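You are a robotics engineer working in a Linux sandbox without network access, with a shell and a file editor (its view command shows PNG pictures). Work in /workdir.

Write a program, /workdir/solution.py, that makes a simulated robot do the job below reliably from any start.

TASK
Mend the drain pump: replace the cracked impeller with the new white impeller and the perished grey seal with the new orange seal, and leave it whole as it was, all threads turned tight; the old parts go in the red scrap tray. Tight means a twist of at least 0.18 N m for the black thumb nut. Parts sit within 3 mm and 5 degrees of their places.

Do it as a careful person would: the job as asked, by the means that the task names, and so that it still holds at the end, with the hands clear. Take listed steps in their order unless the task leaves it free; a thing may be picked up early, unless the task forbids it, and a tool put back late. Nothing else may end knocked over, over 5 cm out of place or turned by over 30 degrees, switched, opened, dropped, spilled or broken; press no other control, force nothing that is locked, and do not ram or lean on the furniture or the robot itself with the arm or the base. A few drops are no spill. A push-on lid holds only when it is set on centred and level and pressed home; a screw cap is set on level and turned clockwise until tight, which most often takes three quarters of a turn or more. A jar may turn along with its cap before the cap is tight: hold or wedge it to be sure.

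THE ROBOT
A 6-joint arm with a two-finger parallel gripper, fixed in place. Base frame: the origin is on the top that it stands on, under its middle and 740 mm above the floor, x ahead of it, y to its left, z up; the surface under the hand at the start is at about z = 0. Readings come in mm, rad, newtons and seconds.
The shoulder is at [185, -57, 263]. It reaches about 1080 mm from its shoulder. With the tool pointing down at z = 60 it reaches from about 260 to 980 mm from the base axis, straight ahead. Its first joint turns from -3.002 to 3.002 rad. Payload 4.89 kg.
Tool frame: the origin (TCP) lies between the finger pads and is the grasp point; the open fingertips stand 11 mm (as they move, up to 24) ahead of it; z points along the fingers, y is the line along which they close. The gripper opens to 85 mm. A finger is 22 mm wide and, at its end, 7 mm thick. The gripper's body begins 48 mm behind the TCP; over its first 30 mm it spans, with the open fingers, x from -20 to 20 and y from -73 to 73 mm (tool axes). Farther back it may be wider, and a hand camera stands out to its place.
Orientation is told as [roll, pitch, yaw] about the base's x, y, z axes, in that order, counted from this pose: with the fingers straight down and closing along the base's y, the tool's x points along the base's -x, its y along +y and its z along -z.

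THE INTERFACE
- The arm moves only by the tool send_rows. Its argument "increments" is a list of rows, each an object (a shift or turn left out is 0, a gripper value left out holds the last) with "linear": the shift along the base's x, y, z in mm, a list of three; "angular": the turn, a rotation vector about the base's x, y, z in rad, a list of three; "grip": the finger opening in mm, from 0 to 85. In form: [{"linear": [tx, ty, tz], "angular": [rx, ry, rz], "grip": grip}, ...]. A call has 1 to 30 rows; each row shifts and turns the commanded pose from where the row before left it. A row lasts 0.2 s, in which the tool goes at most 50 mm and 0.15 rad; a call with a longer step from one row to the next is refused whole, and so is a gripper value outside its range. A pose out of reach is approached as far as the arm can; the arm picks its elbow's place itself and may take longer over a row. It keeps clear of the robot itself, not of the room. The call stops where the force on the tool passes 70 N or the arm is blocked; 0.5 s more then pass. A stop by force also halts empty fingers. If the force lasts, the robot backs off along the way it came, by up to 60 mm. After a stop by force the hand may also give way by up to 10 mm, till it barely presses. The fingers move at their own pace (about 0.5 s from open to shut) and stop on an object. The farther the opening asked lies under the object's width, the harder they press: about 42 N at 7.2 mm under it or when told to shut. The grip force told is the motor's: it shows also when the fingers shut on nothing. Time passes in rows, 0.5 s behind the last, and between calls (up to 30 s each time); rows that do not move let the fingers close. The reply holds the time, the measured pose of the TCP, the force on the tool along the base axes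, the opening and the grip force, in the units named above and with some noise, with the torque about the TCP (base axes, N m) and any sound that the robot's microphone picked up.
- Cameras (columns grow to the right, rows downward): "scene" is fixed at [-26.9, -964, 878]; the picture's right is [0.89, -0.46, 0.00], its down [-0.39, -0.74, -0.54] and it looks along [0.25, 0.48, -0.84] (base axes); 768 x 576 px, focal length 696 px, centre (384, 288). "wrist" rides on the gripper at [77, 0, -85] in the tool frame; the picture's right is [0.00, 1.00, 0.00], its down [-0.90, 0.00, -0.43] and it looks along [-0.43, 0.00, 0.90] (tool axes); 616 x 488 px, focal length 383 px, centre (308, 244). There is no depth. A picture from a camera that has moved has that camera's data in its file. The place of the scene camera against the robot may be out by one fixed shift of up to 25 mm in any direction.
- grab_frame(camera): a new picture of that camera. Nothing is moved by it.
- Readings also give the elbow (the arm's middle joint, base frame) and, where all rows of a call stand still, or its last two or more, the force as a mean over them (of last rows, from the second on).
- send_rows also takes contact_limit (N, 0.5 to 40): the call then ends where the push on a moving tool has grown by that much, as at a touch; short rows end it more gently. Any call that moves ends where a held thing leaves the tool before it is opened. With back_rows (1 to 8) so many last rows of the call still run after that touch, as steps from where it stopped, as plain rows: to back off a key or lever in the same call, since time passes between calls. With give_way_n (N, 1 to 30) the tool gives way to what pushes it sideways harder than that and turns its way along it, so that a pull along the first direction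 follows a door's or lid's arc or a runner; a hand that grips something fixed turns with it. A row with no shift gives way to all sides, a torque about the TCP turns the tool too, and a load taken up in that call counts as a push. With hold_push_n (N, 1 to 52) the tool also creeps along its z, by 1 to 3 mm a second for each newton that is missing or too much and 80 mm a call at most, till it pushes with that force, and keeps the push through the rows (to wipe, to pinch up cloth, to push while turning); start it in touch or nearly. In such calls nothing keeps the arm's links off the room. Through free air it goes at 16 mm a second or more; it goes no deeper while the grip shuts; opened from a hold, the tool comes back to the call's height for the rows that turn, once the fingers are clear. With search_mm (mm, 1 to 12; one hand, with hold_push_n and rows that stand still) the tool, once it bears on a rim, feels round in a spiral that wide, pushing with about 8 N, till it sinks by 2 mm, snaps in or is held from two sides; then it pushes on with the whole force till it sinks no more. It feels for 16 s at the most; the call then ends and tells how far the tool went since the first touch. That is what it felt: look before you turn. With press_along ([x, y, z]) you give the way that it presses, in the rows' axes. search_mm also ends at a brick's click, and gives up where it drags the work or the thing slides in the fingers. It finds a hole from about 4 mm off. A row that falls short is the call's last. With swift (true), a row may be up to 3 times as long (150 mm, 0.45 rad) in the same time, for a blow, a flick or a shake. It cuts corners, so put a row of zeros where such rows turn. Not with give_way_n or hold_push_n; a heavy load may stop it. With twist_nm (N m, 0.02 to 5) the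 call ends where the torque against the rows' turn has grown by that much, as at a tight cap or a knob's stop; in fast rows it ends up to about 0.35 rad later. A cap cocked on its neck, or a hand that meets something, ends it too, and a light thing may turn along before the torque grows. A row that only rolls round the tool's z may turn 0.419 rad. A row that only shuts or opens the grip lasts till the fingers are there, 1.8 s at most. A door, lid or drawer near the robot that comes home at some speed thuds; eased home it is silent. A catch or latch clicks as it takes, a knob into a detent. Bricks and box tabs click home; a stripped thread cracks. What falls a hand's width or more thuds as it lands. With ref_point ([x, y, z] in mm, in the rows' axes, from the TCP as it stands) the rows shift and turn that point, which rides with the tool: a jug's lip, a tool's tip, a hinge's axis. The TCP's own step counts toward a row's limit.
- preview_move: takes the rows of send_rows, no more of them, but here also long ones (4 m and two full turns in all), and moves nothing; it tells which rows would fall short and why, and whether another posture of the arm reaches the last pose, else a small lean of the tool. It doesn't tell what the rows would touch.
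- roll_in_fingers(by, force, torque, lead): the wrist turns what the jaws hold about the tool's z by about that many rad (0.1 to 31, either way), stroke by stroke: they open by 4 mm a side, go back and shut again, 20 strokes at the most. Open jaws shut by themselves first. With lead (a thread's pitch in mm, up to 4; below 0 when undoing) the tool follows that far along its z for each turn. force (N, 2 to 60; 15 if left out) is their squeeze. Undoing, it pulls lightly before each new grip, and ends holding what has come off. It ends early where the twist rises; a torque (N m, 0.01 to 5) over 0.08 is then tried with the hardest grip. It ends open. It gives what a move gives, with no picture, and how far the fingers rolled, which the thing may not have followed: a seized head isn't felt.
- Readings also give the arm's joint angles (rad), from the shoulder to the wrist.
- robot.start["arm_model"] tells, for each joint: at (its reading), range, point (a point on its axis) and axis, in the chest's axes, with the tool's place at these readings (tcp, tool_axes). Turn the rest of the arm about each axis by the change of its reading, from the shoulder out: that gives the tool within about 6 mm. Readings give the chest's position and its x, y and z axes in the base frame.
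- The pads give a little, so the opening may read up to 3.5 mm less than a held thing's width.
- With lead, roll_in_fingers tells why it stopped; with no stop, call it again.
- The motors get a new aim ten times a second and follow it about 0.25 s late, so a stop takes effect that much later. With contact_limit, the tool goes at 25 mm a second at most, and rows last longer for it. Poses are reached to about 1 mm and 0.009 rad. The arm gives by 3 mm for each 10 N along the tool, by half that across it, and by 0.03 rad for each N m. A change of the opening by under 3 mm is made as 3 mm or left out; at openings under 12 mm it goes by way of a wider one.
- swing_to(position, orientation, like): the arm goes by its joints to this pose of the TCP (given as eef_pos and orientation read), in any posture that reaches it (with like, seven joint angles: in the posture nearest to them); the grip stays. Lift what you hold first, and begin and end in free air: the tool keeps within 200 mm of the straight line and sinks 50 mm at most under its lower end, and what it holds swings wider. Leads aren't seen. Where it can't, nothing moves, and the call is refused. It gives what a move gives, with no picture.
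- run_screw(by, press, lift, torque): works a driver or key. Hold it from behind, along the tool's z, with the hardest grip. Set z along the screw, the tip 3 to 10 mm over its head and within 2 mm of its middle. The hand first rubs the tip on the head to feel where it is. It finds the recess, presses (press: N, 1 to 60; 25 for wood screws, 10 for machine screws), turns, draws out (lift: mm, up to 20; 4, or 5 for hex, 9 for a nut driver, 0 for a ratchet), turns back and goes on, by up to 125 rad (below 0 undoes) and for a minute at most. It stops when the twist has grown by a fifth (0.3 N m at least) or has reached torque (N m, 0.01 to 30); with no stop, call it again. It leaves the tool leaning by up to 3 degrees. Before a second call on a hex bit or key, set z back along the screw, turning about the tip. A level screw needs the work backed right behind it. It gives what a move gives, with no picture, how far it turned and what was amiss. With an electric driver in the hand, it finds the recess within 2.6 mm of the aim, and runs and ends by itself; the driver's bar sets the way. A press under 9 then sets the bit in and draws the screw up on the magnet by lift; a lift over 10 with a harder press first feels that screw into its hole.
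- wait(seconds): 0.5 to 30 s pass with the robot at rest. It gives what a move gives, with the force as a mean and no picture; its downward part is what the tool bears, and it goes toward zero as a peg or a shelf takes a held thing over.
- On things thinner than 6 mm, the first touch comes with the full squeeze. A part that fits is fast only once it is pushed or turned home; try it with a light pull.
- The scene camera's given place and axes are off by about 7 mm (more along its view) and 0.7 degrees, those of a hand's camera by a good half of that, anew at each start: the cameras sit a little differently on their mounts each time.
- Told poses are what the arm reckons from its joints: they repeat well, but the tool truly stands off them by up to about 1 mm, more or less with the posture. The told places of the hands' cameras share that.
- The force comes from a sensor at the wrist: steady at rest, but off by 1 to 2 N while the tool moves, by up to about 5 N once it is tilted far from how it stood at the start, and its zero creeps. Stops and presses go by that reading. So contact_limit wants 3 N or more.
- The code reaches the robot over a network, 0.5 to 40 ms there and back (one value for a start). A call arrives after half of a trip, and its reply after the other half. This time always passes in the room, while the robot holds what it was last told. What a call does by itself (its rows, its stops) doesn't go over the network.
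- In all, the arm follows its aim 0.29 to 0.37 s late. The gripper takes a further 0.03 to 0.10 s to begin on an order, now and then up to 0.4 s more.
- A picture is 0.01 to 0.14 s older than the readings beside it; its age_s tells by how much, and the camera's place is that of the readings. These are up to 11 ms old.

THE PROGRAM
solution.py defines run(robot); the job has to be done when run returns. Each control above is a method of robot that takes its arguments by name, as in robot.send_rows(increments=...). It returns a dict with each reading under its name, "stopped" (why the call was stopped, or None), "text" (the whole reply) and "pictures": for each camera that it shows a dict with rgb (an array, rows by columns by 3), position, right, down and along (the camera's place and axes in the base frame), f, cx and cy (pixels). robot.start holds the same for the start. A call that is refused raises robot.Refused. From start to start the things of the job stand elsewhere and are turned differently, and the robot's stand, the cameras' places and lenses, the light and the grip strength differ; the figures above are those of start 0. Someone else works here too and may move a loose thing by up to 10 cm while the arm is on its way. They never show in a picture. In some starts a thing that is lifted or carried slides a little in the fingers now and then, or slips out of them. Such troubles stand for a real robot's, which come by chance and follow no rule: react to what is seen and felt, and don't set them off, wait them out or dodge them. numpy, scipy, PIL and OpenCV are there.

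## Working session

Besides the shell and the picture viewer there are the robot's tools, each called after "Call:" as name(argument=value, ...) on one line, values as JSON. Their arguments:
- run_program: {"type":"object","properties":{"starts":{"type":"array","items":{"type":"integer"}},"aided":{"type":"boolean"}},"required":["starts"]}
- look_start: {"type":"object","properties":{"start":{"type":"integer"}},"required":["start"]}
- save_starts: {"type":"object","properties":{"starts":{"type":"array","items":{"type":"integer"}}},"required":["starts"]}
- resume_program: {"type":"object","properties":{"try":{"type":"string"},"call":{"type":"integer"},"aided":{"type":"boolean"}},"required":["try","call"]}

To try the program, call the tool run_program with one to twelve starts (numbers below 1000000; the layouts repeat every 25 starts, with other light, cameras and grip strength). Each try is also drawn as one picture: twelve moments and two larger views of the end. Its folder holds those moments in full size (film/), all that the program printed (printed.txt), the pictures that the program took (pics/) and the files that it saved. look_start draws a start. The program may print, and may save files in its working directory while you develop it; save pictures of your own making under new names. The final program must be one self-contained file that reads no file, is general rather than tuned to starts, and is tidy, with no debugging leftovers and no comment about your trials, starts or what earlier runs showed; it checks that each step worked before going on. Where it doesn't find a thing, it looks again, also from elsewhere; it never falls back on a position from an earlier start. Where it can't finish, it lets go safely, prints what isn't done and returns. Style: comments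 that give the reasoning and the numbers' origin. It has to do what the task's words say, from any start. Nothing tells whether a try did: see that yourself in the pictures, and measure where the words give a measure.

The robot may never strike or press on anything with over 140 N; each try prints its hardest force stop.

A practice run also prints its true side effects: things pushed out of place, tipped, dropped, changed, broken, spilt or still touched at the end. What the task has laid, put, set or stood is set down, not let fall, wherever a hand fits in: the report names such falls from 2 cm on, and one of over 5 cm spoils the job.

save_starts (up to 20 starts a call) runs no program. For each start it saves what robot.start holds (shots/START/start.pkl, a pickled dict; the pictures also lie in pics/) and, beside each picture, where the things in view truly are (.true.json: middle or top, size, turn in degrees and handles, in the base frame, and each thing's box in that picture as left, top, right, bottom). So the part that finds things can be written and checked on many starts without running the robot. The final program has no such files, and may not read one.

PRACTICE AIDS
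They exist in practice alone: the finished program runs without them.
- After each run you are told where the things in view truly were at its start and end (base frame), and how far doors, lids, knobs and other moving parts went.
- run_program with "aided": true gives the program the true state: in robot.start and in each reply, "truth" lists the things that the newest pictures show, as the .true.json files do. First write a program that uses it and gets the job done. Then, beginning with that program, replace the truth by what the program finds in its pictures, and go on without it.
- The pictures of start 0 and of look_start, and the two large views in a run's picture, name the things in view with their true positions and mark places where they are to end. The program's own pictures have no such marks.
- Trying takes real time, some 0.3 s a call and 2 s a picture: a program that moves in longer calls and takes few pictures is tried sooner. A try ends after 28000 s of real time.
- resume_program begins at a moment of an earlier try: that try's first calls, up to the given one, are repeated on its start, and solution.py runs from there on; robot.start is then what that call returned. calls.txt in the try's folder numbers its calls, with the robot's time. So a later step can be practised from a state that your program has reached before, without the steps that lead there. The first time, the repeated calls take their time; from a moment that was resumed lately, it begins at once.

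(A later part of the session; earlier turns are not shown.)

```bash
cd /workdir; grep -l "hardest press\|leant" runs/04[013]_*/log.txt runs/03[67]_*/log.txt; awk '$1>=83 && $1<=302' runs/043_start15/log.txt | grep "hunt\|< best\|= fit\|TRUTH new white\|! line_up\|out of reach" | cut -c1-190 | head -60
```

```text
runs/040_start10/log.txt
runs/040_start8/log.txt
  88  128.2 w 197    < best (<208.3 -212.5 47.8 y-0.975 l0.150>v, Grasp)
  91  137.2 w 207      = fit (View) Shape <206.6 -210.1 9.0 y0.595 l0.000> -> (<206.8 -210.3 9.0 y0.637 l0.000>, 0.07)
  91  137.2 w 207      = fit (View) Shape <214.3 -222.1 9.0 y0.831 l0.000> -> (<214.6 -222.4 9.0 y0.823 l0.000>, 0.08)
  91  137.2 w 207    ! line_up Lost("the picture doesn't show the new impeller")
 106  159.6 w 250   = hunt <123.4 -234.3 8.9 y-0.294 l0.012> 1.21 cpu 5
 121  186.4 w 295   = hunt <124.0 -235.1 9.4 y2.844 l0.005> 1.28 cpu 3
 128  186.4 w 300    < best (<123.2 -237.9 47.8 y-1.868 l0.150>v, Grasp)
 133  203.3 w 315      = fit (View) Shape <124.1 -235.1 9.0 y2.844 l0.000> -> (<124.1 -235.5 9.0 y2.854 l0.000>, 0.10)
 133  203.3 w 315      = fit (View) Shape <124.1 -236.0 9.0 y2.844 l0.000> -> (<124.1 -235.5 9.0 y2.856 l0.000>, 0.10)
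 133  203.3 w 315    ! line_up Lost("the picture doesn't show the new impeller")
 148  226.7 w 362   = hunt <124.2 -234.8 8.8 y1.274 l0.006> 1.29 cpu 12
 156  226.7 w 382    < best (<123.4 -237.7 47.8 y-1.867 l0.150>v, Grasp)
 160  251.2 w 395      = fit (View) Shape <124.2 -234.9 9.0 y1.274 l0.000> -> (<124.6 -234.0 9.0 y1.283 l0.000>, 0.09)
 160  251.2 w 395      = fit (View) Shape <124.2 -235.7 9.0 y1.274 l0.000> -> (<124.2 -236.3 9.0 y1.259 l0.000>, 0.09)
 160  251.2 w 395    ! line_up Lost("the picture doesn't show the new impeller")
 175  274.5 w 441   = hunt <124.2 -234.5 8.5 y2.844 l0.009> 1.29 cpu 13
 183  274.5 w 457    < best (<123.4 -237.4 47.8 y-1.869 l0.150>v, Grasp)
 187  299.4 w 468      = fit (View) Shape <124.2 -234.6 9.0 y2.844 l0.000> -> (<124.0 -234.5 9.0 y2.877 l0.000>, 0.07)
 187  299.4 w 469      = fit (View) Shape <135.4 -237.2 9.0 y3.079 l0.000> -> (<135.0 -237.7 9.0 y3.066 l0.000>, 0.04)
 187  299.4 w 469    ! line_up Lost("the picture doesn't show the new impeller")
 202  322.8 w 518   = hunt <124.2 -234.5 8.5 y2.843 l0.011> 1.23 cpu 13
 220  322.8 w 538    < best (<123.3 -237.4 47.8 y-1.869 l0.150>v, Grasp)
 224  347.9 w 547      = fit (View) Shape <124.2 -234.7 9.0 y2.843 l0.000> -> (<123.6 -235.1 9.0 y2.888 l0.000>, 0.07)
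 224  347.9 w 548      = fit (View) Shape <136.2 -238.1 9.0 y3.079 l0.000> -> (<135.9 -238.1 9.0 y3.020 l0.000>, 0.02)
 224  347.9 w 548    ! line_up Lost("the picture doesn't show the new impeller")
 239  371.3 w 594   = hunt <124.3 -234.9 9.0 y1.270 l0.004> 1.26 cpu 13
 264  371.3 w 618    < best (<120.4 -247.6 47.2 y-1.871 l0.750>v, Grasp)
 268  401.4 w 637      = fit (View) Shape <124.4 -234.9 9.0 y1.270 l0.000> -> (<124.4 -235.0 9.0 y1.270 l0.000>, 0.90)
 272  406.9 w 644         TRUTH new white impeller [([123.0, -235.0, 21.0], -17.0, 0)]
 274  408.0 w 649       = fit (View) Shape <-16.7 -0.0 37.0 y3.139 l0.752>v (1, 0.50, 0, 0, 0, 0) -> (<-17.3 -0.5 37.0 y3.139 l0.752>v, 0.83)
 274  408.0 w 649       = fit (View) Shape <-17.3 -0.5 37.0 y3.133 l0.752>v (0.30, 0.30, 0, 0, 0, 0.02) -> (<-17.3 -0.5 37.0 y3.133 l0.752>v, 0.92)
 274  408.0 w 649       = fit (View) Shape <-17.3 -0.6 37.0 y3.139 l0.752>v (2, 1, 2, 0.02, 0.05, 0) -> (<-17.2 -0.4 36.8 y3.139 l0.757>v, 0.86)
 274  408.0 w 649       = fit (View) Shape <-17.2 -0.4 36.8 y3.133 l0.757>v (0.30, 0.30, 0, 0, 0, 0.02) -> (<-17.2 -0.3 36.8 y3.131 l0.757>v, 0.89)
 274  408.0 w 649       = fit (View) Shape <-15.0 -0.6 34.0 y3.139 l0.752>v (2, 1, 2, 0.02, 0.05, 0) -> (<-17.2 -0.4 36.8 y3.139 l0.757>v, 0.86)
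 274  408.0 w 649       = fit (View) Shape <-17.2 -0.4 36.8 y3.133 l0.757>v (0.30, 0.30, 0, 0, 0, 0.02) -> (<-17.2 -0.3 36.8 y3.131 l0.757>v, 0.89)
 274  408.0 w 649       = fit (View) Shape <-19.6 -0.6 40.0 y3.139 l0.752>v (2, 1, 2, 0.02, 0.05, 0) -> (<-17.2 -0.4 36.8 y3.139 l0.757>v, 0.86)
 274  408.0 w 649       = fit (View) Shape <-17.2 -0.4 36.8 y3.133 l0.757>v (0.30, 0.30, 0, 0, 0, 0.02) -> (<-17.2 -0.3 36.8 y3.131 l0.757>v, 0.89)
 274  408.0 w 649       = fit (View) Shape <-23.3 -0.6 43.0 y3.139 l0.752>v (2, 1, 2, 0.02, 0.05, 0) -> (<-19.9 -0.4 39.5 y3.139 l0.779>v, 0.77)
 274  408.0 w 649       = fit (View) Shape <-19.9 -0.4 39.5 y3.133 l0.779>v (0.30, 0.30, 0, 0, 0, 0.02) -> (<-19.9 -0.6 39.5 y-3.141 l0.779>v, 0.85)
 275  411.0 w 656           TRUTH new white impeller [([123.0, -235.0, 46.0], -17.0, 0)]
 277  411.0 w 656    < best (<307.4 -582.7 47.8 y-1.584 l0.752>v)
 278  413.2 w 659        TRUTH new white impeller [([124.0, -235.0, 296.0], -17.0, 0)]
 279  415.8 w 663        TRUTH new white impeller [([308.0, -570.0, 296.0], 0.0, 0)]
 280  426.4 w 680        TRUTH new white impeller [([307.0, -570.0, 45.0], 0.0, 0)]
 281  426.4 w 681     = fit (View) Shape <-17.3 -0.5 37.0 y3.133 l0.752>v (1, 0.50, 0, 0, 0, 0) -> (<-16.6 -0.5 37.0 y3.133 l0.752>v, 0.88)
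 281  426.4 w 681     = fit (View) Shape <-16.6 -0.5 37.0 y-3.135 l0.752>v (0.30, 0.30, 0, 0, 0, 0.02) -> (<-16.6 -0.3 37.0 y3.140 l0.752>v, 0.89)
 281  426.4 w 681     = fit (View) Shape <-16.7 -0.5 37.0 y3.133 l0.752>v (2, 1, 2, 0.02, 0.05, 0) -> (<-16.8 -0.4 37.1 y3.133 l0.757>v, 0.83)
 281  426.4 w 681     = fit (View) Shape <-16.8 -0.4 37.1 y-3.135 l0.757>v (0.30, 0.30, 0, 0, 0, 0.02) -> (<-16.7 -0.2 37.1 y3.140 l0.757>v, 0.89)
 281  426.4 w 681     = fit (View) Shape <-19.0 0.1 40.0 y3.133 l0.752>v (2, 1, 2, 0.02, 0.05, 0) -> (<-16.7 -0.4 37.0 y3.133 l0.758>v, 0.86)
 281  426.4 w 681     = fit (View) Shape <-16.7 -0.4 37.0 y-3.135 l0.758>v (0.30, 0.30, 0, 0, 0, 0.02) -> (<-16.7 -0.2 37.0 y3.140 l0.758>v, 0.89)
 281  426.4 w 681     = fit (View) Shape <-14.4 -0.5 34.0 y3.133 l0.752>v (2, 1, 2, 0.02, 0.05, 0) -> (<-16.8 -0.4 37.1 y3.133 l0.757>v, 0.83)
 281  426.4 w 681     = fit (View) Shape <-16.8 -0.4 37.1 y-3.135 l0.757>v (0.30, 0.30, 0, 0, 0, 0.02) -> (<-16.7 -0.2 37.1 y3.140 l0.757>v, 0.89)
 281  426.4 w 681     = fit (View) Shape <-20.9 0.1 43.0 y3.133 l0.752>v (2, 1, 2, 0.02, 0.05, 0) -> (<-16.7 -0.4 37.0 y3.133 l0.758>v, 0.86)
 281  426.4 w 681     = fit (View) Shape <-16.7 -0.4 37.0 y-3.135 l0.758>v (0.30, 0.30, 0, 0, 0, 0.02) -> (<-16.7 -0.2 37.0 y3.139 l0.758>v, 0.89)
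 282  428.1 w 684          TRUTH new white impeller [([308.0, -571.0, 32.0], 0.0, 0)]
 283  429.1 w 686          TRUTH new white impeller [([308.0, -571.0, 27.0], 0.0, 1)]
 284  430.3 w 688          TRUTH new white impeller [([307.0, -571.0, 24.0], 0.0, 0)]
 285  431.7 w 692          TRUTH new white impeller [([307.0, -571.0, 21.0], 0.0, 0)]
 289  435.8 w 700      = fit (View) Shape <307.2 -570.1 9.0 y1.571 l0.000> -> (<306.9 -569.9 9.0 y1.572 l0.000>, 0.89)
 290  435.8 w 701    < best (<306.9 -569.9 48.0 y-1.569 l0.000>v, Grasp)
```

```bash
cd /workdir && awk '$1>=42 && $1<=250' runs/043_start11/log.txt | grep -v "preview\|picture" | grep -B9 -A1 "! close_on" | cut -c1-210;  awk '$1>=42 && $1<=290' runs/043_start11/log.txt | grep "< best\|hunt" | cut -c1-140
```

```text
 102  149.5 w 257    > close_on new impeller Grasp <124.7 -244.7 44.6 y2.567 l0.600>v <115.5 -238.7 9.0 y-2.146 l0.000>
 102  149.5 w 257     > lower <124.7 -244.7 44.6 y2.567 l0.600>v
 103  151.6 w 258      . 7r [128.3, -247.5, 50.9] [0.002, -0.601, 2.558] F[-2.4, 1.5, -4.0] Tz0.05 g26.0/0 j2.40  {'contact_limit': 5.0} 
 104  152.5 w 260      . 2r [128.4, -247.4, 51.0] [0.002, -0.601, 2.558] F[-2.1, 1.5, -4.0] Tz0.06 g26.0/0 j2.40  {'contact_limit': 5.0} 
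 105  154.3 w 262      . 6r [128.4, -247.4, 50.9] [0.002, -0.601, 2.558] F[-2.3, 1.5, -4.0] Tz0.05 g26.0/0 j2.40  {'contact_limit': 5.0} 
 105  154.3 w 262     < lower False
 106  155.7 w 263     . 2r [128.4, -247.4, 50.9] [0.002, -0.601, 2.558] F[-2.26, 1.53, -3.92] Tz0.06 g8.1/0 j2.40   
 106  155.7 w 263         TRUTH new white impeller [([109.0, -235.0, 21.0], 148.0, 0)]
 107  156.7 w 264     . 1r [128.4, -247.4, 50.9] [0.002, -0.601, 2.558] F[-2.26, 1.67, -4.47] Tz0.06 g26.0/0 j2.40   
 107  156.7 w 264    ! close_on Lost('the fingers missed the new impeller')
 107  156.7 w 264   ! pick_up Lost('the fingers missed the new impeller')
--
 172  227.0 w 379    < line_up View
 172  227.0 w 379    > close_on new impeller Grasp <120.4 -241.8 47.2 y-0.551 l0.750>v <109.1 -234.8 9.0 y2.590 l0.000>
 172  227.0 w 379     > lower <120.4 -241.8 47.2 y-0.551 l0.750>v
 173  229.0 w 381      . 7r [126.2, -245.6, 54.7] [-0.007, 0.747, -0.555] F[-3.0, 1.6, -5.8] Tz0.06 g26.0/0 j-0.66  {'contact_limit': 5.0} 
 174  229.8 w 382      . 2r [126.3, -245.7, 54.7] [-0.007, 0.745, -0.555] F[-3.0, 2.0, -5.6] Tz0.09 g26.0/0 j-0.66  {'contact_limit': 5.0} {'out of reach, approached as far as the arm can': "row 1 (row 1: the a
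 175  231.8 w 384      . 7r [126.3, -245.7, 54.8] [-0.007, 0.745, -0.555] F[-2.7, 1.6, -5.4] Tz0.08 g26.0/0 j-0.66  {'contact_limit': 5.0} 
 175  231.8 w 384     < lower False
 176  233.0 w 386     . 2r [126.4, -245.7, 54.7] [-0.007, 0.754, -0.555] F[-2.89, 1.85, -5.75] Tz0.06 g8.1/0 j-0.65   
 177  234.0 w 387     . 1r [126.4, -245.7, 54.6] [-0.007, 0.754, -0.557] F[-2.88, 1.88, -5.83] Tz0.09 g26.0/0 j-0.65   
 177  234.0 w 387    ! close_on Lost('the fingers missed the new impeller')
 177  234.0 w 387   ! pick_up Lost('the fingers missed the new impeller')
  43   77.4 w 125    < best (<121.7 -332.2 48.0 y-2.214 l0.000>v, Grasp)
  61  105.6 w 180   = hunt <115.4 -239.0 9.5 y1.005 l0.006> 1.45 cpu 6
  76  133.1 w 231   = hunt <115.6 -238.8 9.1 y-2.136 l0.004> 1.41 cpu 4
  98  133.1 w 241    < best (<124.9 -244.7 44.6 y2.576 l0.600>v, Grasp)
 123  176.9 w 300   = hunt <108.7 -234.4 9.2 y2.590 l0.007> 1.31 cpu 6
 138  204.5 w 346   = hunt <108.9 -234.3 9.1 y2.590 l0.006> 1.33 cpu 3
 167  204.5 w 359    < best (<120.2 -241.3 47.2 y-0.552 l0.750>v, Grasp)
 196  260.6 w 436   = hunt <108.8 -234.4 8.9 y1.022 l0.007> 1.30 cpu 6
 211  288.3 w 479   = hunt <109.1 -234.6 9.6 y1.021 l0.007> 1.33 cpu 3
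 246  288.3 w 496    < best (<122.2 -242.7 45.1 y-0.550 l0.900>v, Grasp)
 262  318.1 w 536    < best (<292.1 -639.6 46.6 y-2.635 l0.899>v)
 275  347.5 w 595    < best (<305.6 -631.3 48.0 y-2.622 l0.000>v, Grasp)
```

```bash
cd /workdir && ls src dev && wc -l src/*.py && cat dev/build.sh && ls runs | tail -20
```

```text
dev:
ba.py
base.py
brief.sh
build.sh
c1.py
cases.pkl
cases.py
drop_poses.pkl
drops.pkl
e1.py
e10.py
e11.py
e12.py
e2.py
e3.py
e4.py
e5.py
e6.py
e7.py
e8.py
e9.py
faults.pkl
h1.py
h2.py
h3.py
h4.py
key.sh
layouts.pkl
lib.py
mont.py
r85.py
show.sh
src_018
src_019
src_024
src_027
src_038
t1.py
t10.py
t11.py
t12.py
t13.py
t14.py
t15.py
t16.py
t17.py
t18.py
t19.py
t2.py
t20.py
t21.py
t22.py
t23.py
t3.py
t4.py
t5.py
t6.py
t7.py
t8.py
t9.py
trace.py
tw.py
x0.py
x1.py
x2.py
x3.py
x4.py
x5.py
x6.py

src:
a_head.py
b_fit.py
c_models.py
d_search.py
e_arm.py
f_cell.py
g_job.py
   99 src/a_head.py
  300 src/b_fit.py
   60 src/c_models.py
  320 src/d_search.py
  226 src/e_arm.py
  360 src/f_cell.py
  485 src/g_job.py
 1850 total
#!/bin/bash
# build.sh [final|extra.py]
cd /workdir
if [ "$1" = final ]; then cat src/*.py > solution.py; else cat src/*.py $1 dev/trace.py > solution.py; fi
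python3 -m pyflakes solution.py 2>/dev/null; python3 -c "import runpy,os; os.chdir('/tmp'); runpy.run_path('/workdir/solution.py')"; wc -l solution.py
041_start19
041_start2
041_start21
041_start4
041_start6
041_start7
041_start9
042_start4
043_start1
043_start11
043_start14
043_start15
043_start17
043_start18
043_start2
043_start23
043_start4
043_start5
043_start6
043_start8
```

```bash
cd /workdir && cat src/e_arm.py
```

```text
class Mishap(Exception):
    """A step went wrong in a way that a fresh look and another try may mend."""


class Dropped(Mishap):
    """What the hand carried has left it."""


STILL = {}  # a row that doesn't move
ROLL = 2.85  # the wrist rolls to 3.05 rad either way
WRIST = 242.0  # its middle lies this far behind the TCP
CRAMPED = 400.0  # with the wrist nearer to its first axis, the arm may meet the mast behind it
STANDOFF = 35.0  # from so far short of a part the camera sees it whole, and the fingertips are clear of it
STIFFNESS = np.array([6.5, 6.5, 3.0])  # N per mm, with the tool pointing down


class Arm:
    """Moves in the base frame. Every move counts from the measured pose, so errors don't add up."""

    def __init__(self, robot):
        self.robot, start = robot, robot.start
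        self.heard, self.carrying = '', False
        self.note(start)
        model = start['arm_model']
        self.hub = (start['chest position'] + np.array(model['point'][0]) @ start['chest axes'])[:2]
        # The wrist stands this far beside the plane in which the arm bends.
        self.side = abs(np.subtract(model['tcp'], model['point'][0]) @ model['axis'][1])
        self.mount = self.tool.inverse() * View(start['pictures']['wrist']).told

    def note(self, reply):
        self.tool = Pose(reply['eef_pos'], Rotation.from_euler('xyz', reply['orientation']).as_matrix() @ FLIP)
        self.opening, self.roll = reply['grip_width'], reply['joint angles'][6]
        self.force, self.twist = np.array(reply.get('mean force', reply['contact_force'])), reply['torque'][2]
        self.heard += str(reply.get('heard', ''))
        self.stopped = reply['stopped'] or next((key for key in reply if 'out of reach' in key), '')

    def call(self, rows, **options):
        try:
            self.note(self.robot.send_rows(increments=rows, **options))
        except self.robot.Refused as refusal:
            raise Mishap(f'a move was refused ({refusal})') from None

    def send(self, rows, **options):
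        """Runs the rows and tells whether they all ran."""
        for first in range(0, len(rows), 30):
            self.call(rows[first:first + 30], **options)
            stopped = self.stopped
            if self.carrying and 'left the tool' in stopped:
                self.call([STILL] * 3)  # emptied fingers shut in this time
            if self.carrying and self.opening < 3:
                raise Dropped('the part slipped from the fingers')
            if stopped:
                return False
        return True

    # The arm's build

    def heading(self, tool):
        """The first joint's angle at this pose."""
        x, y = tool.ahead(-WRIST).p[:2] - self.hub
        return math.atan2(y, x) - math.asin(min(1.0, self.side / math.hypot(x, y)))

    def hinge(self, tool):
        """The axis about which shoulder and elbow bend at this pose."""
        return turn(self.heading(tool) * UP)[:, 1]

    def roll_at(self, tool):
        x, y, _ = self.hinge(tool) @ tool.R
        return math.atan2(x, y)

    def rolled(self, xy, z, roll, pitch=0.0):
        """The pose at this place in which the wrist has about this roll."""
        return hand(xy, z, self.heading(hand(xy, z, 0)) - roll, pitch)

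    def balls(self, tool, opening, width):
        """Middles and radii of balls that fill the hand and the wrist, for fingers that shut on this width."""
        pad, tip = opening / 2, tip_ahead(width)
        finger = [(x, pad + 3.5, tip - back, 3.5) for x in (-7.5, 0, 7.5) for back in (3.5, 10.5, 17.5)]
        finger += [(x, pad + 8, tip - 28, 10) for x in (-3, 3)] + [(0, pad + 12, tip - 50, 16), (0, 52, -42, 21)]
        body = [(0, 0, -back, r) for back, r in ((68, 20), (95, 42), (140, 42), (190, 50), (WRIST, 55))]
        camera = [(82, 0, -92, 28)]
        balls = np.array(finger + [(x, -y, z, r) for x, y, z, r in finger] + body + camera)
        # The joint before the wrist lies 100 mm from it, and the forearm ends beside that.
        hinge = self.hinge(tool)
        joint = tool.ahead(-WRIST).p + 100 * unit(np.cross(hinge, tool.R[:, 2]))
        return np.vstack([tool(balls[:, :3]), joint, joint - self.side * hinge]), np.r_[balls[:, 3], 55, 55]

    # Moves

    def path(self, start, goal, step=45.0, angle=0.14):
        """Rows that go round the robot, and turn the way that keeps the wrist off its stops.

        The lean is counted from the bearing, not from the hand's turn, so that the wrist doesn't swing about.
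        """
        def polar(pose):
            x, y = pose.p[:2] - self.hub
            bearing, lean = math.atan2(y, x), pose.lean * unit(np.cross(pose.R[:, 2], UP))
            yaw = Pose(pose.p, turn(-lean) @ pose.R).yaw
            return np.r_[math.hypot(x, y), bearing, pose.p[2], yaw, turn(-bearing * UP) @ lean]

        begin = polar(start)
        change = polar(goal) - begin
        change[1] = wrap(change[1])
        way_round = wrap(self.heading(goal) - self.heading(start)) - self.roll_at(goal) + self.roll_at(start)
        change[3] = way_round + wrap(change[3] - way_round)
        length = np.linalg.norm([change[0], change[1] * (begin[0] + max(0, change[0])), change[2]])
        sweep = abs(change[3]) + np.linalg.norm(change[4:]) + abs(change[1]) * max(start.lean, goal.lean)
        count = max(1, math.ceil(max(length / step, sweep / angle)))
        rows, last = [], start
        for share in np.arange(1, count + 1) / count:
            r, bearing, z, yaw, *lean = begin + share * change
            xy = self.hub + [r * math.cos(bearing), r * math.sin(bearing)]
            here = Pose([*xy, z], turn(turn(bearing * UP) @ lean) @ turn(yaw * UP) @ FLIP)
            rows.append({'linear': (here.p - last.p).tolist(), 'angular': rotvec(here.R @ last.R.T).tolist()})
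            last = here
        return rows

    def reaches(self, goal, clear):
        """Whether the hand can come down short of a pose, go into it along its fingers, and rise from it."""
        short, z = goal.ahead(-STANDOFF), clear + 150 * goal.lean
        stops = [self.tool, short.at_height(z), short, goal, goal.at_height(z)]
        rows = [row for start, end in zip(stops, stops[1:]) for row in self.path(start, end, 120, 0.6)]
        try:
            return 'would fall short' not in self.robot.preview_move(increments=rows)
        except self.robot.Refused:
            return False

    def go(self, goal, opening=None):
        """A move through free air, as far as the arm reaches. Tells whether it got there."""
        for _ in range(3):
            rows = self.path(self.tool, goal) + [STILL]
            if opening is not None:
                rows[0]['grip'] = opening
            if self.send(rows) or 'reach' in self.stopped:
                return not self.stopped
            # Fingertips that pressed on a part count as having held it; that stop is harmless.
            if self.stopped and 'left the tool' not in self.stopped:
                break
        raise Mishap('the arm met something on its way')

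    def cross(self, goal, opening):
        """A move high up. Where the direct way is barred, it goes upright and farther from the mast behind the arm."""
        if self.go(goal, opening):
            return
        for pose in (self.tool, goal):
            x, y = pose.p[:2] - self.hub
            xy = self.hub + turn(-0.1 * math.atan2(y, x) * UP)[:2, :2] @ (x, y)
            self.go(self.rolled(xy, pose.p[2], self.roll_at(pose)), opening)
        self.go(goal)

    def creep(self, goal, limit, step):
        """A slow move that ends at a touch. Tells whether it did."""
        self.send(self.path(self.tool, goal, step), contact_limit=limit)
        return 'force' in self.stopped

    def feel(self, z, limit=3.0, step=1.5):
        return self.creep(self.tool.at_height(z), limit, step)

    def rise(self, z):
        if self.tool.p[2] < z - 3:
            self.go(self.tool.at_height(z))

    def travel(self, goal, clear, opening=None):
        """Up to the clear height, across, and down by feel; a small correction is made where the hand is."""
        def far():
            return np.linalg.norm((goal.p - self.tool.p)[:2]) > 12 or self.tool.angle_to(goal) > 0.2

        # A leaning hand swings its wrist wide and low.
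        over, high = max(goal.p[2], clear + 150 * goal.lean), clear + 150 * max(goal.lean, self.tool.lean)
        if far() or over == goal.p[2]:
            self.rise(high)
            self.cross(goal.at_height(max(over, high)), opening)
            if high > over + 5:
                self.go(goal.at_height(over))
        elif opening is not None and abs(opening - self.opening) > 2:
            self.grip(opening)
        if goal.p[2] < over and (far() or self.creep(goal, 10, 10)):
            raise Mishap("the hand didn't get down to its place")

    def settle(self, goal):
        """A move ends up to 1 mm off its aim; a few small ones halve that."""
        for _ in range(3):
            if np.abs(goal.p - self.tool.p).max() < 0.5 and self.tool.angle_to(goal) < 0.012:
                return
            self.send(self.path(self.tool, goal))

    def lower(self, goal, limit=5.0, up=UP):
        """Comes down on the goal, mending its line on the way. Tells whether it touched.

        The joints' play depends on the way they last moved, so the corrections go downward too.
        """
        for above in (8, 3, 0):
            if (self.tool.p - goal.p) @ up > above + 1 or above == 0:
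                if self.creep(Pose(goal.p + above * up, goal.R), limit, 4 if above else 1.5):
                    return True
        return False

    def ease(self):
        """Gives way to what pushes on the hand, so that it doesn't jump when the fingers open."""
        for _ in range(3):
            self.send([STILL, STILL])
            if np.abs(self.force).max() < 2 + 5 * self.tool.lean:  # leaning puts the sensor off
                return
            self.send([{'linear': np.clip(0.9 * self.force / STIFFNESS, -15, 15).tolist()}])

    def grip(self, opening, rest=0):
        self.send([{'grip': opening}] + [STILL] * rest)

    def spin(self, angle, lead=0.0, step=0.41, **options):
        """Turns about the vertical, rising by lead for each turn anticlockwise."""
        count = max(1, math.ceil(abs(angle) / step))
        row = {'angular': [0, 0, angle / count], 'linear': [0, 0, lead * angle / count / (2 * PI)]}
        return self.send([row] * count, **options)

    def press(self, force):
        """Pushes down ever harder, till something snaps home or the force is reached."""
        self.heard = ''
        for _ in range(30):
            if self.force[2] > force or 'snap' in self.heard:
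                return
            # Pushed along the tool, the arm also leans sideways; that is taken out as it comes.
            shift = np.clip(0.7 * self.force / STIFFNESS, -1, 1)
            shift[2] = -np.clip((force + 2 - self.force[2]) / STIFFNESS[2], 0.7, 2.5)
            self.send([{'linear': shift.tolist()}, STILL, STILL])
```

```bash
cd /workdir && cat src/f_cell.py
```

```text
class Lost(Mishap):
    """A sign that a thing isn't where it was thought to be."""

    def __init__(self, thing, sign="the picture doesn't show the"):
        super().__init__(f'{sign} {thing.name}')
        self.thing = thing


class Unfinished(Exception):
    """The job can't go on."""


AROUND = np.arange(12) * PI / 6


class Grasp:
    """A way to hold a part, which is this wide there.

    The pads pinch it within span of this level over its origin, so far aside from its axis, and
    their tips reach this deep past the pinch.
    """

    def __init__(self, width, opening, level, span, depth, aside=0.0, yaws=AROUND):
        self.width, self.opening, self.level, self.span = width, opening, level, span
        self.depth, self.aside, self.yaws = depth, aside, yaws

    def tool(self, yaw, pitch=0.0):
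        """The tool's pose in the part's frame."""
        return hand((0, 0), self.level, yaw, pitch) * Pose([0, self.aside, self.depth - tip_ahead(self.width)])

    def bite(self, held):
        """How far the pinch lies inside the pads' edges, with the part at this pose in the tool's frame."""
        x, _, z = held(np.outer(self.level + np.linspace(-1, 1, 5) * self.span, UP)).T
        return np.minimum(11 - np.abs(x), tip_ahead(self.width) - z).max()


class Thing(Kind):
    """One thing of the job. It is fitted with the first of its grasps; others serve when it has tipped.

    where is 'pump', 'hand', 'loose' or 'tray'. Before it is pressed or screwed home it stands proud of its seat.
    """

    def __init__(self, name, kind, grasps=(), seat=None, proud=0.0, where='loose'):
        super().__init__(*kind)
        self.name, self.grasps, self.seat, self.proud, self.where = name, grasps, seat, proud, where
        self.pose = None
        # The share of its edges that it must show; a large thing meets few by chance.
        self.enough = 0.45 if self.radius > 60 else 0.6


def make_nut(name, x):
    return Thing(name, (NUT, is_dark, (25, 25), 15, 18), [Grasp(26.3, 38, 12, 4, 6)], Pose([x, 0, EAR]), THREAD, 'pump')


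def make_wheel(name, colour, where):
    """An impeller is held by its hub, the fingertips just over the vanes, or else across its disc."""
    yaws = np.arange(8) * PI / 4
    grasps = [Grasp(14.8, 26, 19.5, 3, 5, yaws=yaws[::2]), Grasp(38.0, 50, 1, 0, 6, yaws=yaws)]
    kind = (IMPELLER, colour, (34, 34), 6, 24.7, PI / 2, HUB)
    return Thing(name, kind, grasps, Pose([0, 0, IMPELLER_SEAT]), 1.5, where)


def make_ring(name, colour, where):
    """A seal is held by its wall, as it squashes when held across."""
    grasps = [Grasp(6.7, 16, 9, 2.5, 3.2, aside=24.3)]
    return Thing(name, (SEAL, colour, (54, 54), 10, 12), grasps, Pose([0, 0, FLANGE]), 8, where)


def make_cover(name):
    """The chamber is held by its inlet, best so that the camera sees both ears, or else by its skirt."""
    grasps = [Grasp(30.7, 45, 62, 6, 8, yaws=(PI / 2, -PI / 2)), Grasp(30.7, 45, 62, 6, 8), Grasp(66.2, 82, 20, 15, 8)]
    return Thing(name, (CHAMBER, is_grey, (100, 60), 40, 70, 2 * PI, POT), grasps, Pose([0, 0, FLANGE]), 0, 'pump')


SEEN = 0.55  # the pump shows 0.7 of its edges and more; other things seldom match half of them
ROUND_THE_WRIST = (-2.35, -0.8, 0.8, 2.35)


class Cell:
    """Keeps track of where everything is, and finds what isn't where it was."""

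    def __init__(self, robot):
        self.robot, self.arm = robot, Arm(robot)
        self.fault, self.gains, self.ground = np.zeros(6), None, None
        self.load = self.grasp = self.held = None  # what the hand carries, how, and its pose in the tool's frame
        self.pump = Thing('pump', (MOTOR, is_blue, (170, 120), 23, 145, 2 * PI))
        self.tray = Thing('scrap tray', (TRAY, is_red, (150, 120), 25, 28, PI))
        self.nuts = [make_nut('first thumb nut', STUD_X), make_nut('second thumb nut', -STUD_X)]
        self.chamber = make_cover('chamber')
        self.old_impeller = make_wheel('cracked impeller', is_stained, 'pump')
        self.new_impeller = make_wheel('new impeller', is_pale, 'loose')
        self.old_seal = make_ring('perished seal', is_dull, 'pump')
        self.new_seal = make_ring('new seal', is_orange, 'loose')
        self.parts = self.nuts + [self.chamber, self.old_impeller, self.new_impeller, self.old_seal, self.new_seal]
        self.pump.shape = self.pump_with()

    # What is where

    def pump_with(self, but=None):
        shape = MOTOR
        for part in self.parts:
            covered = self.chamber.where == 'pump' and part not in self.nuts + [self.chamber]
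            if part.where == 'pump' and part is not but and not covered:
                shape = shape.plus(part.shape, part.seat)
        return shape

    def record(self, part, where, pose=None):
        part.where, part.pose = where, pose
        self.load = part if where == 'hand' else None
        self.arm.carrying = where == 'hand'
        self.pump.shape = self.pump_with()

    def seat(self, part):
        return self.pump.pose * part.seat

    def bodies(self, but):
        """The shapes and poses of all that stands about."""
        loose = [(t.shape, t.pose) for t in [self.tray] + self.parts if t is not but and t.pose]
        return [(self.pump_with(but), self.pump.pose)] + loose

    def scene(self, but):
        scene = Shape()
        for shape, pose in self.bodies(but):
            scene = scene.plus(shape, pose)
        return scene

    def clear(self):
        """The TCP's height at which the hand and its load pass over everything."""
        if not self.load:
            return 200.0
        swing = np.linalg.norm(self.held(self.load.shape.corners), axis=1).max()
        return max(200.0, self.scene(None).corners[:, 2].max() + swing + 14)

    # Pictures

    def look(self):
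        picture = self.robot.grab_frame(camera='wrist')['pictures']['wrist']
        if self.gains is None:
            self.gains = white_balance(picture['rgb'])
        view = View(picture, self.arm.tool, self.arm.opening, self.fault, self.gains)
        if not self.load:
            return view
        self.check_load(view)
        return view.behind(self.load.shape, view.tool * self.held)

    def check_load(self, view):
        """Finds how the load sits now. It can slide along the pads, swing between them and roll on them."""
        near, part, pivot = view.from_tool(), self.load, Pose([0, 0, tip_ahead(self.arm.opening) - 4])

        def fitted(guess, freedom, reaches):
            held, share = part.turned_in(near, fit([near], part.core, guess, freedom, reaches=reaches)[0])
            return evidence([near], part.shape, held), share, held

        fits = [fitted(self.held, (1, 0.5, 0, 0, 0, 0), (3, 2, 2, 1.5))]
        steady = fits[0][1] > 0.6  # most edges still lie as they did, so a wide swing is unlikely
        tries = [slide(near, part.core, pivot.moved([0, 0, down, 0, swing, 0]) * pivot.inverse() * self.held, 7)
                 for down in (-3, 0, 3, 6, 9) for swing in ([0] if steady else np.arange(-4, 5) * 0.1)]
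        for _, guess in sorted(tries, key=lambda t: -t[0])[:4]:
            merit, share, held = fitted(guess, (2, 1, 2, 0.02, 0.05, 0), (6, 4, 3, 2, 2, 1.5))
            # A freer fit meets up to 4 in 100 edges more by chance.
            fits.append((merit - 0.045 - 0.5 * steady * (self.held.inverse() * held).tilt, share, held))
        _, share, held = max(fits, key=lambda f: f[0])
        if share > 0.4:
            self.held = held

    def from_above(self, xy, height):
        """Pictures straight down on a place, with the hand on each side of the camera in turn."""
        out = np.asarray(xy)[:2] - self.arm.hub
        xy = self.arm.hub + unit(out) * np.clip(np.linalg.norm(out), 430, 720)
        for roll in sorted(ROUND_THE_WRIST, reverse=self.arm.roll > 0):
            eye = self.arm.rolled(xy, height, roll, self.arm.mount.tilt)
            self.arm.travel(eye * Pose(-self.arm.mount.p), LEAFLET, None if self.load else 85)
            yield self.look()

    def from_around(self, xy):
        """Close pictures of a place, from four sides and two heights."""
        place, out = np.r_[xy[:2], 0], np.r_[xy[:2] - self.arm.hub, 0]
        # Near the robot's foot the wrist stays farther out, and the hand leans toward the place.
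        aside = unit(out) * max(0, CRAMPED - np.linalg.norm(out))
        for roll in sorted(ROUND_THE_WRIST, reverse=self.arm.roll > 0):
            back = 255 if abs(roll) > PI / 2 else 215
            axes = turn(np.cross(UP, aside) / (back + WRIST)) @ self.arm.rolled(place + aside, 0, roll).R
            self.arm.travel(Pose(place, axes).ahead(-back), self.clear(), 0)
            yield self.look()

    # Finding things

    def places(self):
        """Where the pump may stand: by the fixed camera, else anywhere in front of the robot."""
        picture = self.robot.grab_frame(camera='scene')['pictures']['scene']
        yield from board_guesses(View(picture, gains=white_balance(picture['rgb'])), self.arm.hub)
        for bearing in (0, -0.7, -1.4, 0.7, 1.4):
            yield self.arm.hub + 560 * np.array([math.cos(bearing), math.sin(bearing)])

    def find_pump(self):
        """Gives the pump's pose, and pictures from right over it that all bear it out."""
        shape = self.pump.shape
        for place in self.places():
            for view in self.from_above(place, 580):
                ground = Ground([view], place, self.arm.hub)
                found = sightings([view], self.pump, ground.chart, ground.room > 0, lambda xy: 0.0)
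                if found and found[0][0] > SEEN:
                    high = list(self.from_above(found[0][1].p, 580))
                    fits = [fit([v], shape, slide(v, shape, found[0][1], 30, (-0.03, 0, 0.03))[1]) for v in high]
                    if min(share for _, share in fits) > SEEN + 0.05:
                        return upright(np.mean([pose.p for pose, _ in fits], 0), 0, fits[0][0].yaw), high
        raise Unfinished('the pump is nowhere to be seen')

    def calibrate(self):
        """Finds how the wrist camera truly sits, from views of the pump from all sides and two heights."""
        (pose, high), shape = self.find_pump(), self.pump.shape
        views = high + list(self.from_around(pose.p))
        # The camera's place is told to about 4 mm and 0.4 degrees.
        trust, matches = np.array([6, 6, 6, 0.015, 0.015, 0.015]), []
        for view in views:
            points, pixels, normals = view.outline(shape, slide(view, shape, pose, 20, (-0.03, 0, 0.03))[1])
            matches.append((view, points, pixels, normals, np.ones(len(points))))
        pose, fault = solve(matches, pose, (20, 20, 0, 0, 0, 0.1), self.fault, trust)
        for view in views:
            view.fault = fault
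        pose, _ = fit(views, shape, pose, trust=trust, reaches=(6, 5, 4, 3, 3, 2, 2, 1.5))
        # The pump may have been moved between two of the pictures.
        if min(agreement(view, shape, pose) for view in views) < SEEN:
            raise Mishap("the pictures of the pump don't agree")
        self.pump.pose, self.fault = pose, views[0].fault
        self.ground = Ground(high, pose.p, self.arm.hub)
        for thing in (self.tray, self.new_seal, self.new_impeller):
            if not self.spot(thing, high):
                self.search(thing)

    def spot(self, thing, views):
        """Looks for an upright thing all over these views, save where others are known to be."""
        chart = self.ground.chart
        allowed = self.ground.room > 0
        for other in [self.pump, self.tray] + self.parts:
            if other is not thing and other.pose:
                allowed = allowed & (chart.away(other.pose.p) > 0.5 * other.size[1])
        height = (lambda xy: 0.0) if thing is self.pump else self.ground.height
        found = sightings(views, thing, chart, allowed, height)
        if found and found[0][0] > thing.enough:
            thing.pose = found[0][1]
            return True
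        return False

    def search(self, thing):
        """Looks from above: round the pump, then on all sides of it."""
        middle = self.pump.pose.p
        for place, height in [(middle, 580)] + [(middle + 200 * out, 460) for out in compass(4)]:
            for view in self.from_above(place, height):
                if self.spot(thing, [view]):
                    return
        raise Unfinished(f'the {thing.name} is nowhere to be seen')

    def survey(self):
        """Checks from above whether anything has been moved."""
        views = list(self.from_above(self.pump.pose.p, 520))
        for thing in [self.pump, self.tray] + self.parts:
            if thing.where == 'loose' and thing.pose and thing.pose.tilt < 0.05:
                if not any(self.follow(thing, view) for view in views):
                    self.spot(thing, views)

    def boxes(self, part, xy, scene):
        """Where round a place a part may lie, the nearest first: on the ground, and on what stands there."""
        steps = [np.array([x, y]) for x in range(-2, 3) for y in range(-2, 3) if abs(x * y) < 4]
        for step in sorted(steps, key=np.linalg.norm):
            middle = xy + step * BOX[:2]
            if self.ground.chart.at(self.ground.room, middle) > -BOX[0] / 2:
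                near = np.linalg.norm(scene.corners[:, :2] - middle, axis=1) < BOX[0]
                for z in np.arange(BOARD, scene.corners[near, 2].max(initial=BOARD) + 1, BOX[2]):
                    yield np.r_[middle, z + part.top / 2 + 4]

    def can_lie(self, part, pose, scene):
        """A part can't be off the work top, be sunk into it or into other things, nor be where its twin is."""
        corners, middle = pose(part.shape.corners), part.middle(pose)
        twins = [other.middle(other.pose or self.seat(other)) for other in self.parts
                 if other.shape is part.shape and other is not part]
        return (self.ground.chart.at(self.ground.room, middle) > -10
                and np.all(corners[:, 2] > self.ground.height(corners, -8) - 3) and scene.gaps(corners).min() > -4
                and all(np.linalg.norm(twin - middle) > 10 for twin in twins))

    def hunt(self, part, xy):
        """Searches round a place. What it finds far out or faintly, it looks at again from right there."""
        scene = self.scene(part)
        for _ in range(2):
            views = [view.behind(scene) for view in self.from_around(xy)]
            hunt = Hunt(views, part, lambda pose: self.can_lie(part, pose, scene))
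            pose = hunt.through(self.boxes(part, xy, scene))
            if not pose or (hunt.merit > 0.55 and np.linalg.norm(part.middle(pose)[:2] - xy) < 60):
                break
            xy = part.middle(pose)[:2]
        return pose

    def locate(self, part):
        """Finds a part that has fallen or been moved, however it lies: near where it was, then farther off."""
        chart, was = self.ground.chart, part.pose or self.seat(part)
        reach = chart.away(self.arm.hub)
        barred = (self.ground.room < 0) | (self.ground.free < 20) | (reach < 300) | (reach > 820)
        for station in chart.peaks(-chart.away(was.p) - 1e4 * barred, -800, 200, 16):
            pose = self.hunt(part, station)
            if pose:
                return self.found(part, pose, was)
        raise Unfinished(f'the {part.name} is nowhere to be seen')

    def found(self, part, pose, was):
        """Records where a part turned up."""
        middle, axis = part.middle(pose), pose.R[:, 2]
        if not part.period:
            # A seal is the same either way up. A round part is best gripped along its level diameter.
            axis = -axis if part.shape is SEAL and axis[2] < 0 else axis
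            axes = turn(math.atan2(axis[1], axis[0]) * UP) @ turn([0, math.acos(np.clip(axis[2], -1, 1)), 0])
            pose = Pose(middle, axes).ahead(-part.top / 2)
        if np.linalg.norm(middle - part.middle(was)) < 3 and axis @ was.R[:, 2] > 0.99:
            part.enough -= 0.1  # it was there after all, and shows few of its edges in this place
        stands = pose.tilt * part.radius < 2.5  # as near as the pictures tell
        if stands:
            z, floor = middle[2] - part.top / 2, self.ground.height(middle)
            pose = upright(middle, floor if abs(z - floor) < 2.5 else z, pose.yaw)
        off_seat = pose.p - self.seat(part).p
        in_tray = np.all(np.abs(self.tray.pose.inverse()(middle)) < (70, 55, 22))
        if stands and math.hypot(*off_seat[:2]) < 3 and -4 < off_seat[2] < part.proud + 3:
            self.record(part, 'pump')
        else:
            self.record(part, 'tray' if in_tray and part.where == 'tray' else 'loose', pose)

    def follow(self, thing, view):
        """Corrects a thing's pose by a view. Tells whether it is still near where it was."""
        if thing is not self.pump:
            view = view.behind(self.scene(thing))
        pose, share = fit([view], thing.shape, thing.pose)
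        if share < 0.7:
            turns = np.array([0, -4, 4]) / thing.radius if thing.period else (0.0,)
            other, better = fit([view], thing.shape, slide(view, thing.shape, thing.pose, 12, turns)[1])
            if better > share:
                pose, share = other, better
        if share > thing.enough:
            thing.pose = pose
        return share > thing.enough

    def on_seat(self, part, view):
        """A part's pose on or just over its seat, as a close view shows it."""
        view, seat = view.behind(self.pump_with(part), self.pump.pose), self.seat(part)
        freedom = (1, 1, 2, 0.03, 0.03, 0) if part.shape is SEAL else (0.3, 0.3, 2, 0, 0, 0)
        fits = [fit([view], part.core, seat.raised(up), freedom) for up in np.arange(0, part.proud + 2, 3)]
        pose, share = part.turned_in(view, max(fits, key=lambda f: f[1])[0])
        if share < part.enough - 0.1:
            raise Lost(part)
        return pose

    def line_up(self, thing, goal, opening=None):
        """Brings the hand to goal(), which depends on where the thing is, till a picture confirms it."""
        for _ in range(5):
            self.arm.travel(goal(), self.clear(), opening)
            view = self.look()
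            if not self.follow(thing, view):
                raise Lost(thing)
            if np.linalg.norm(goal().p - self.arm.tool.p) < 6 and self.arm.tool.angle_to(goal()) < 0.1:
                return view
        raise Mishap(f"the hand doesn't get to the {thing.name}")
```

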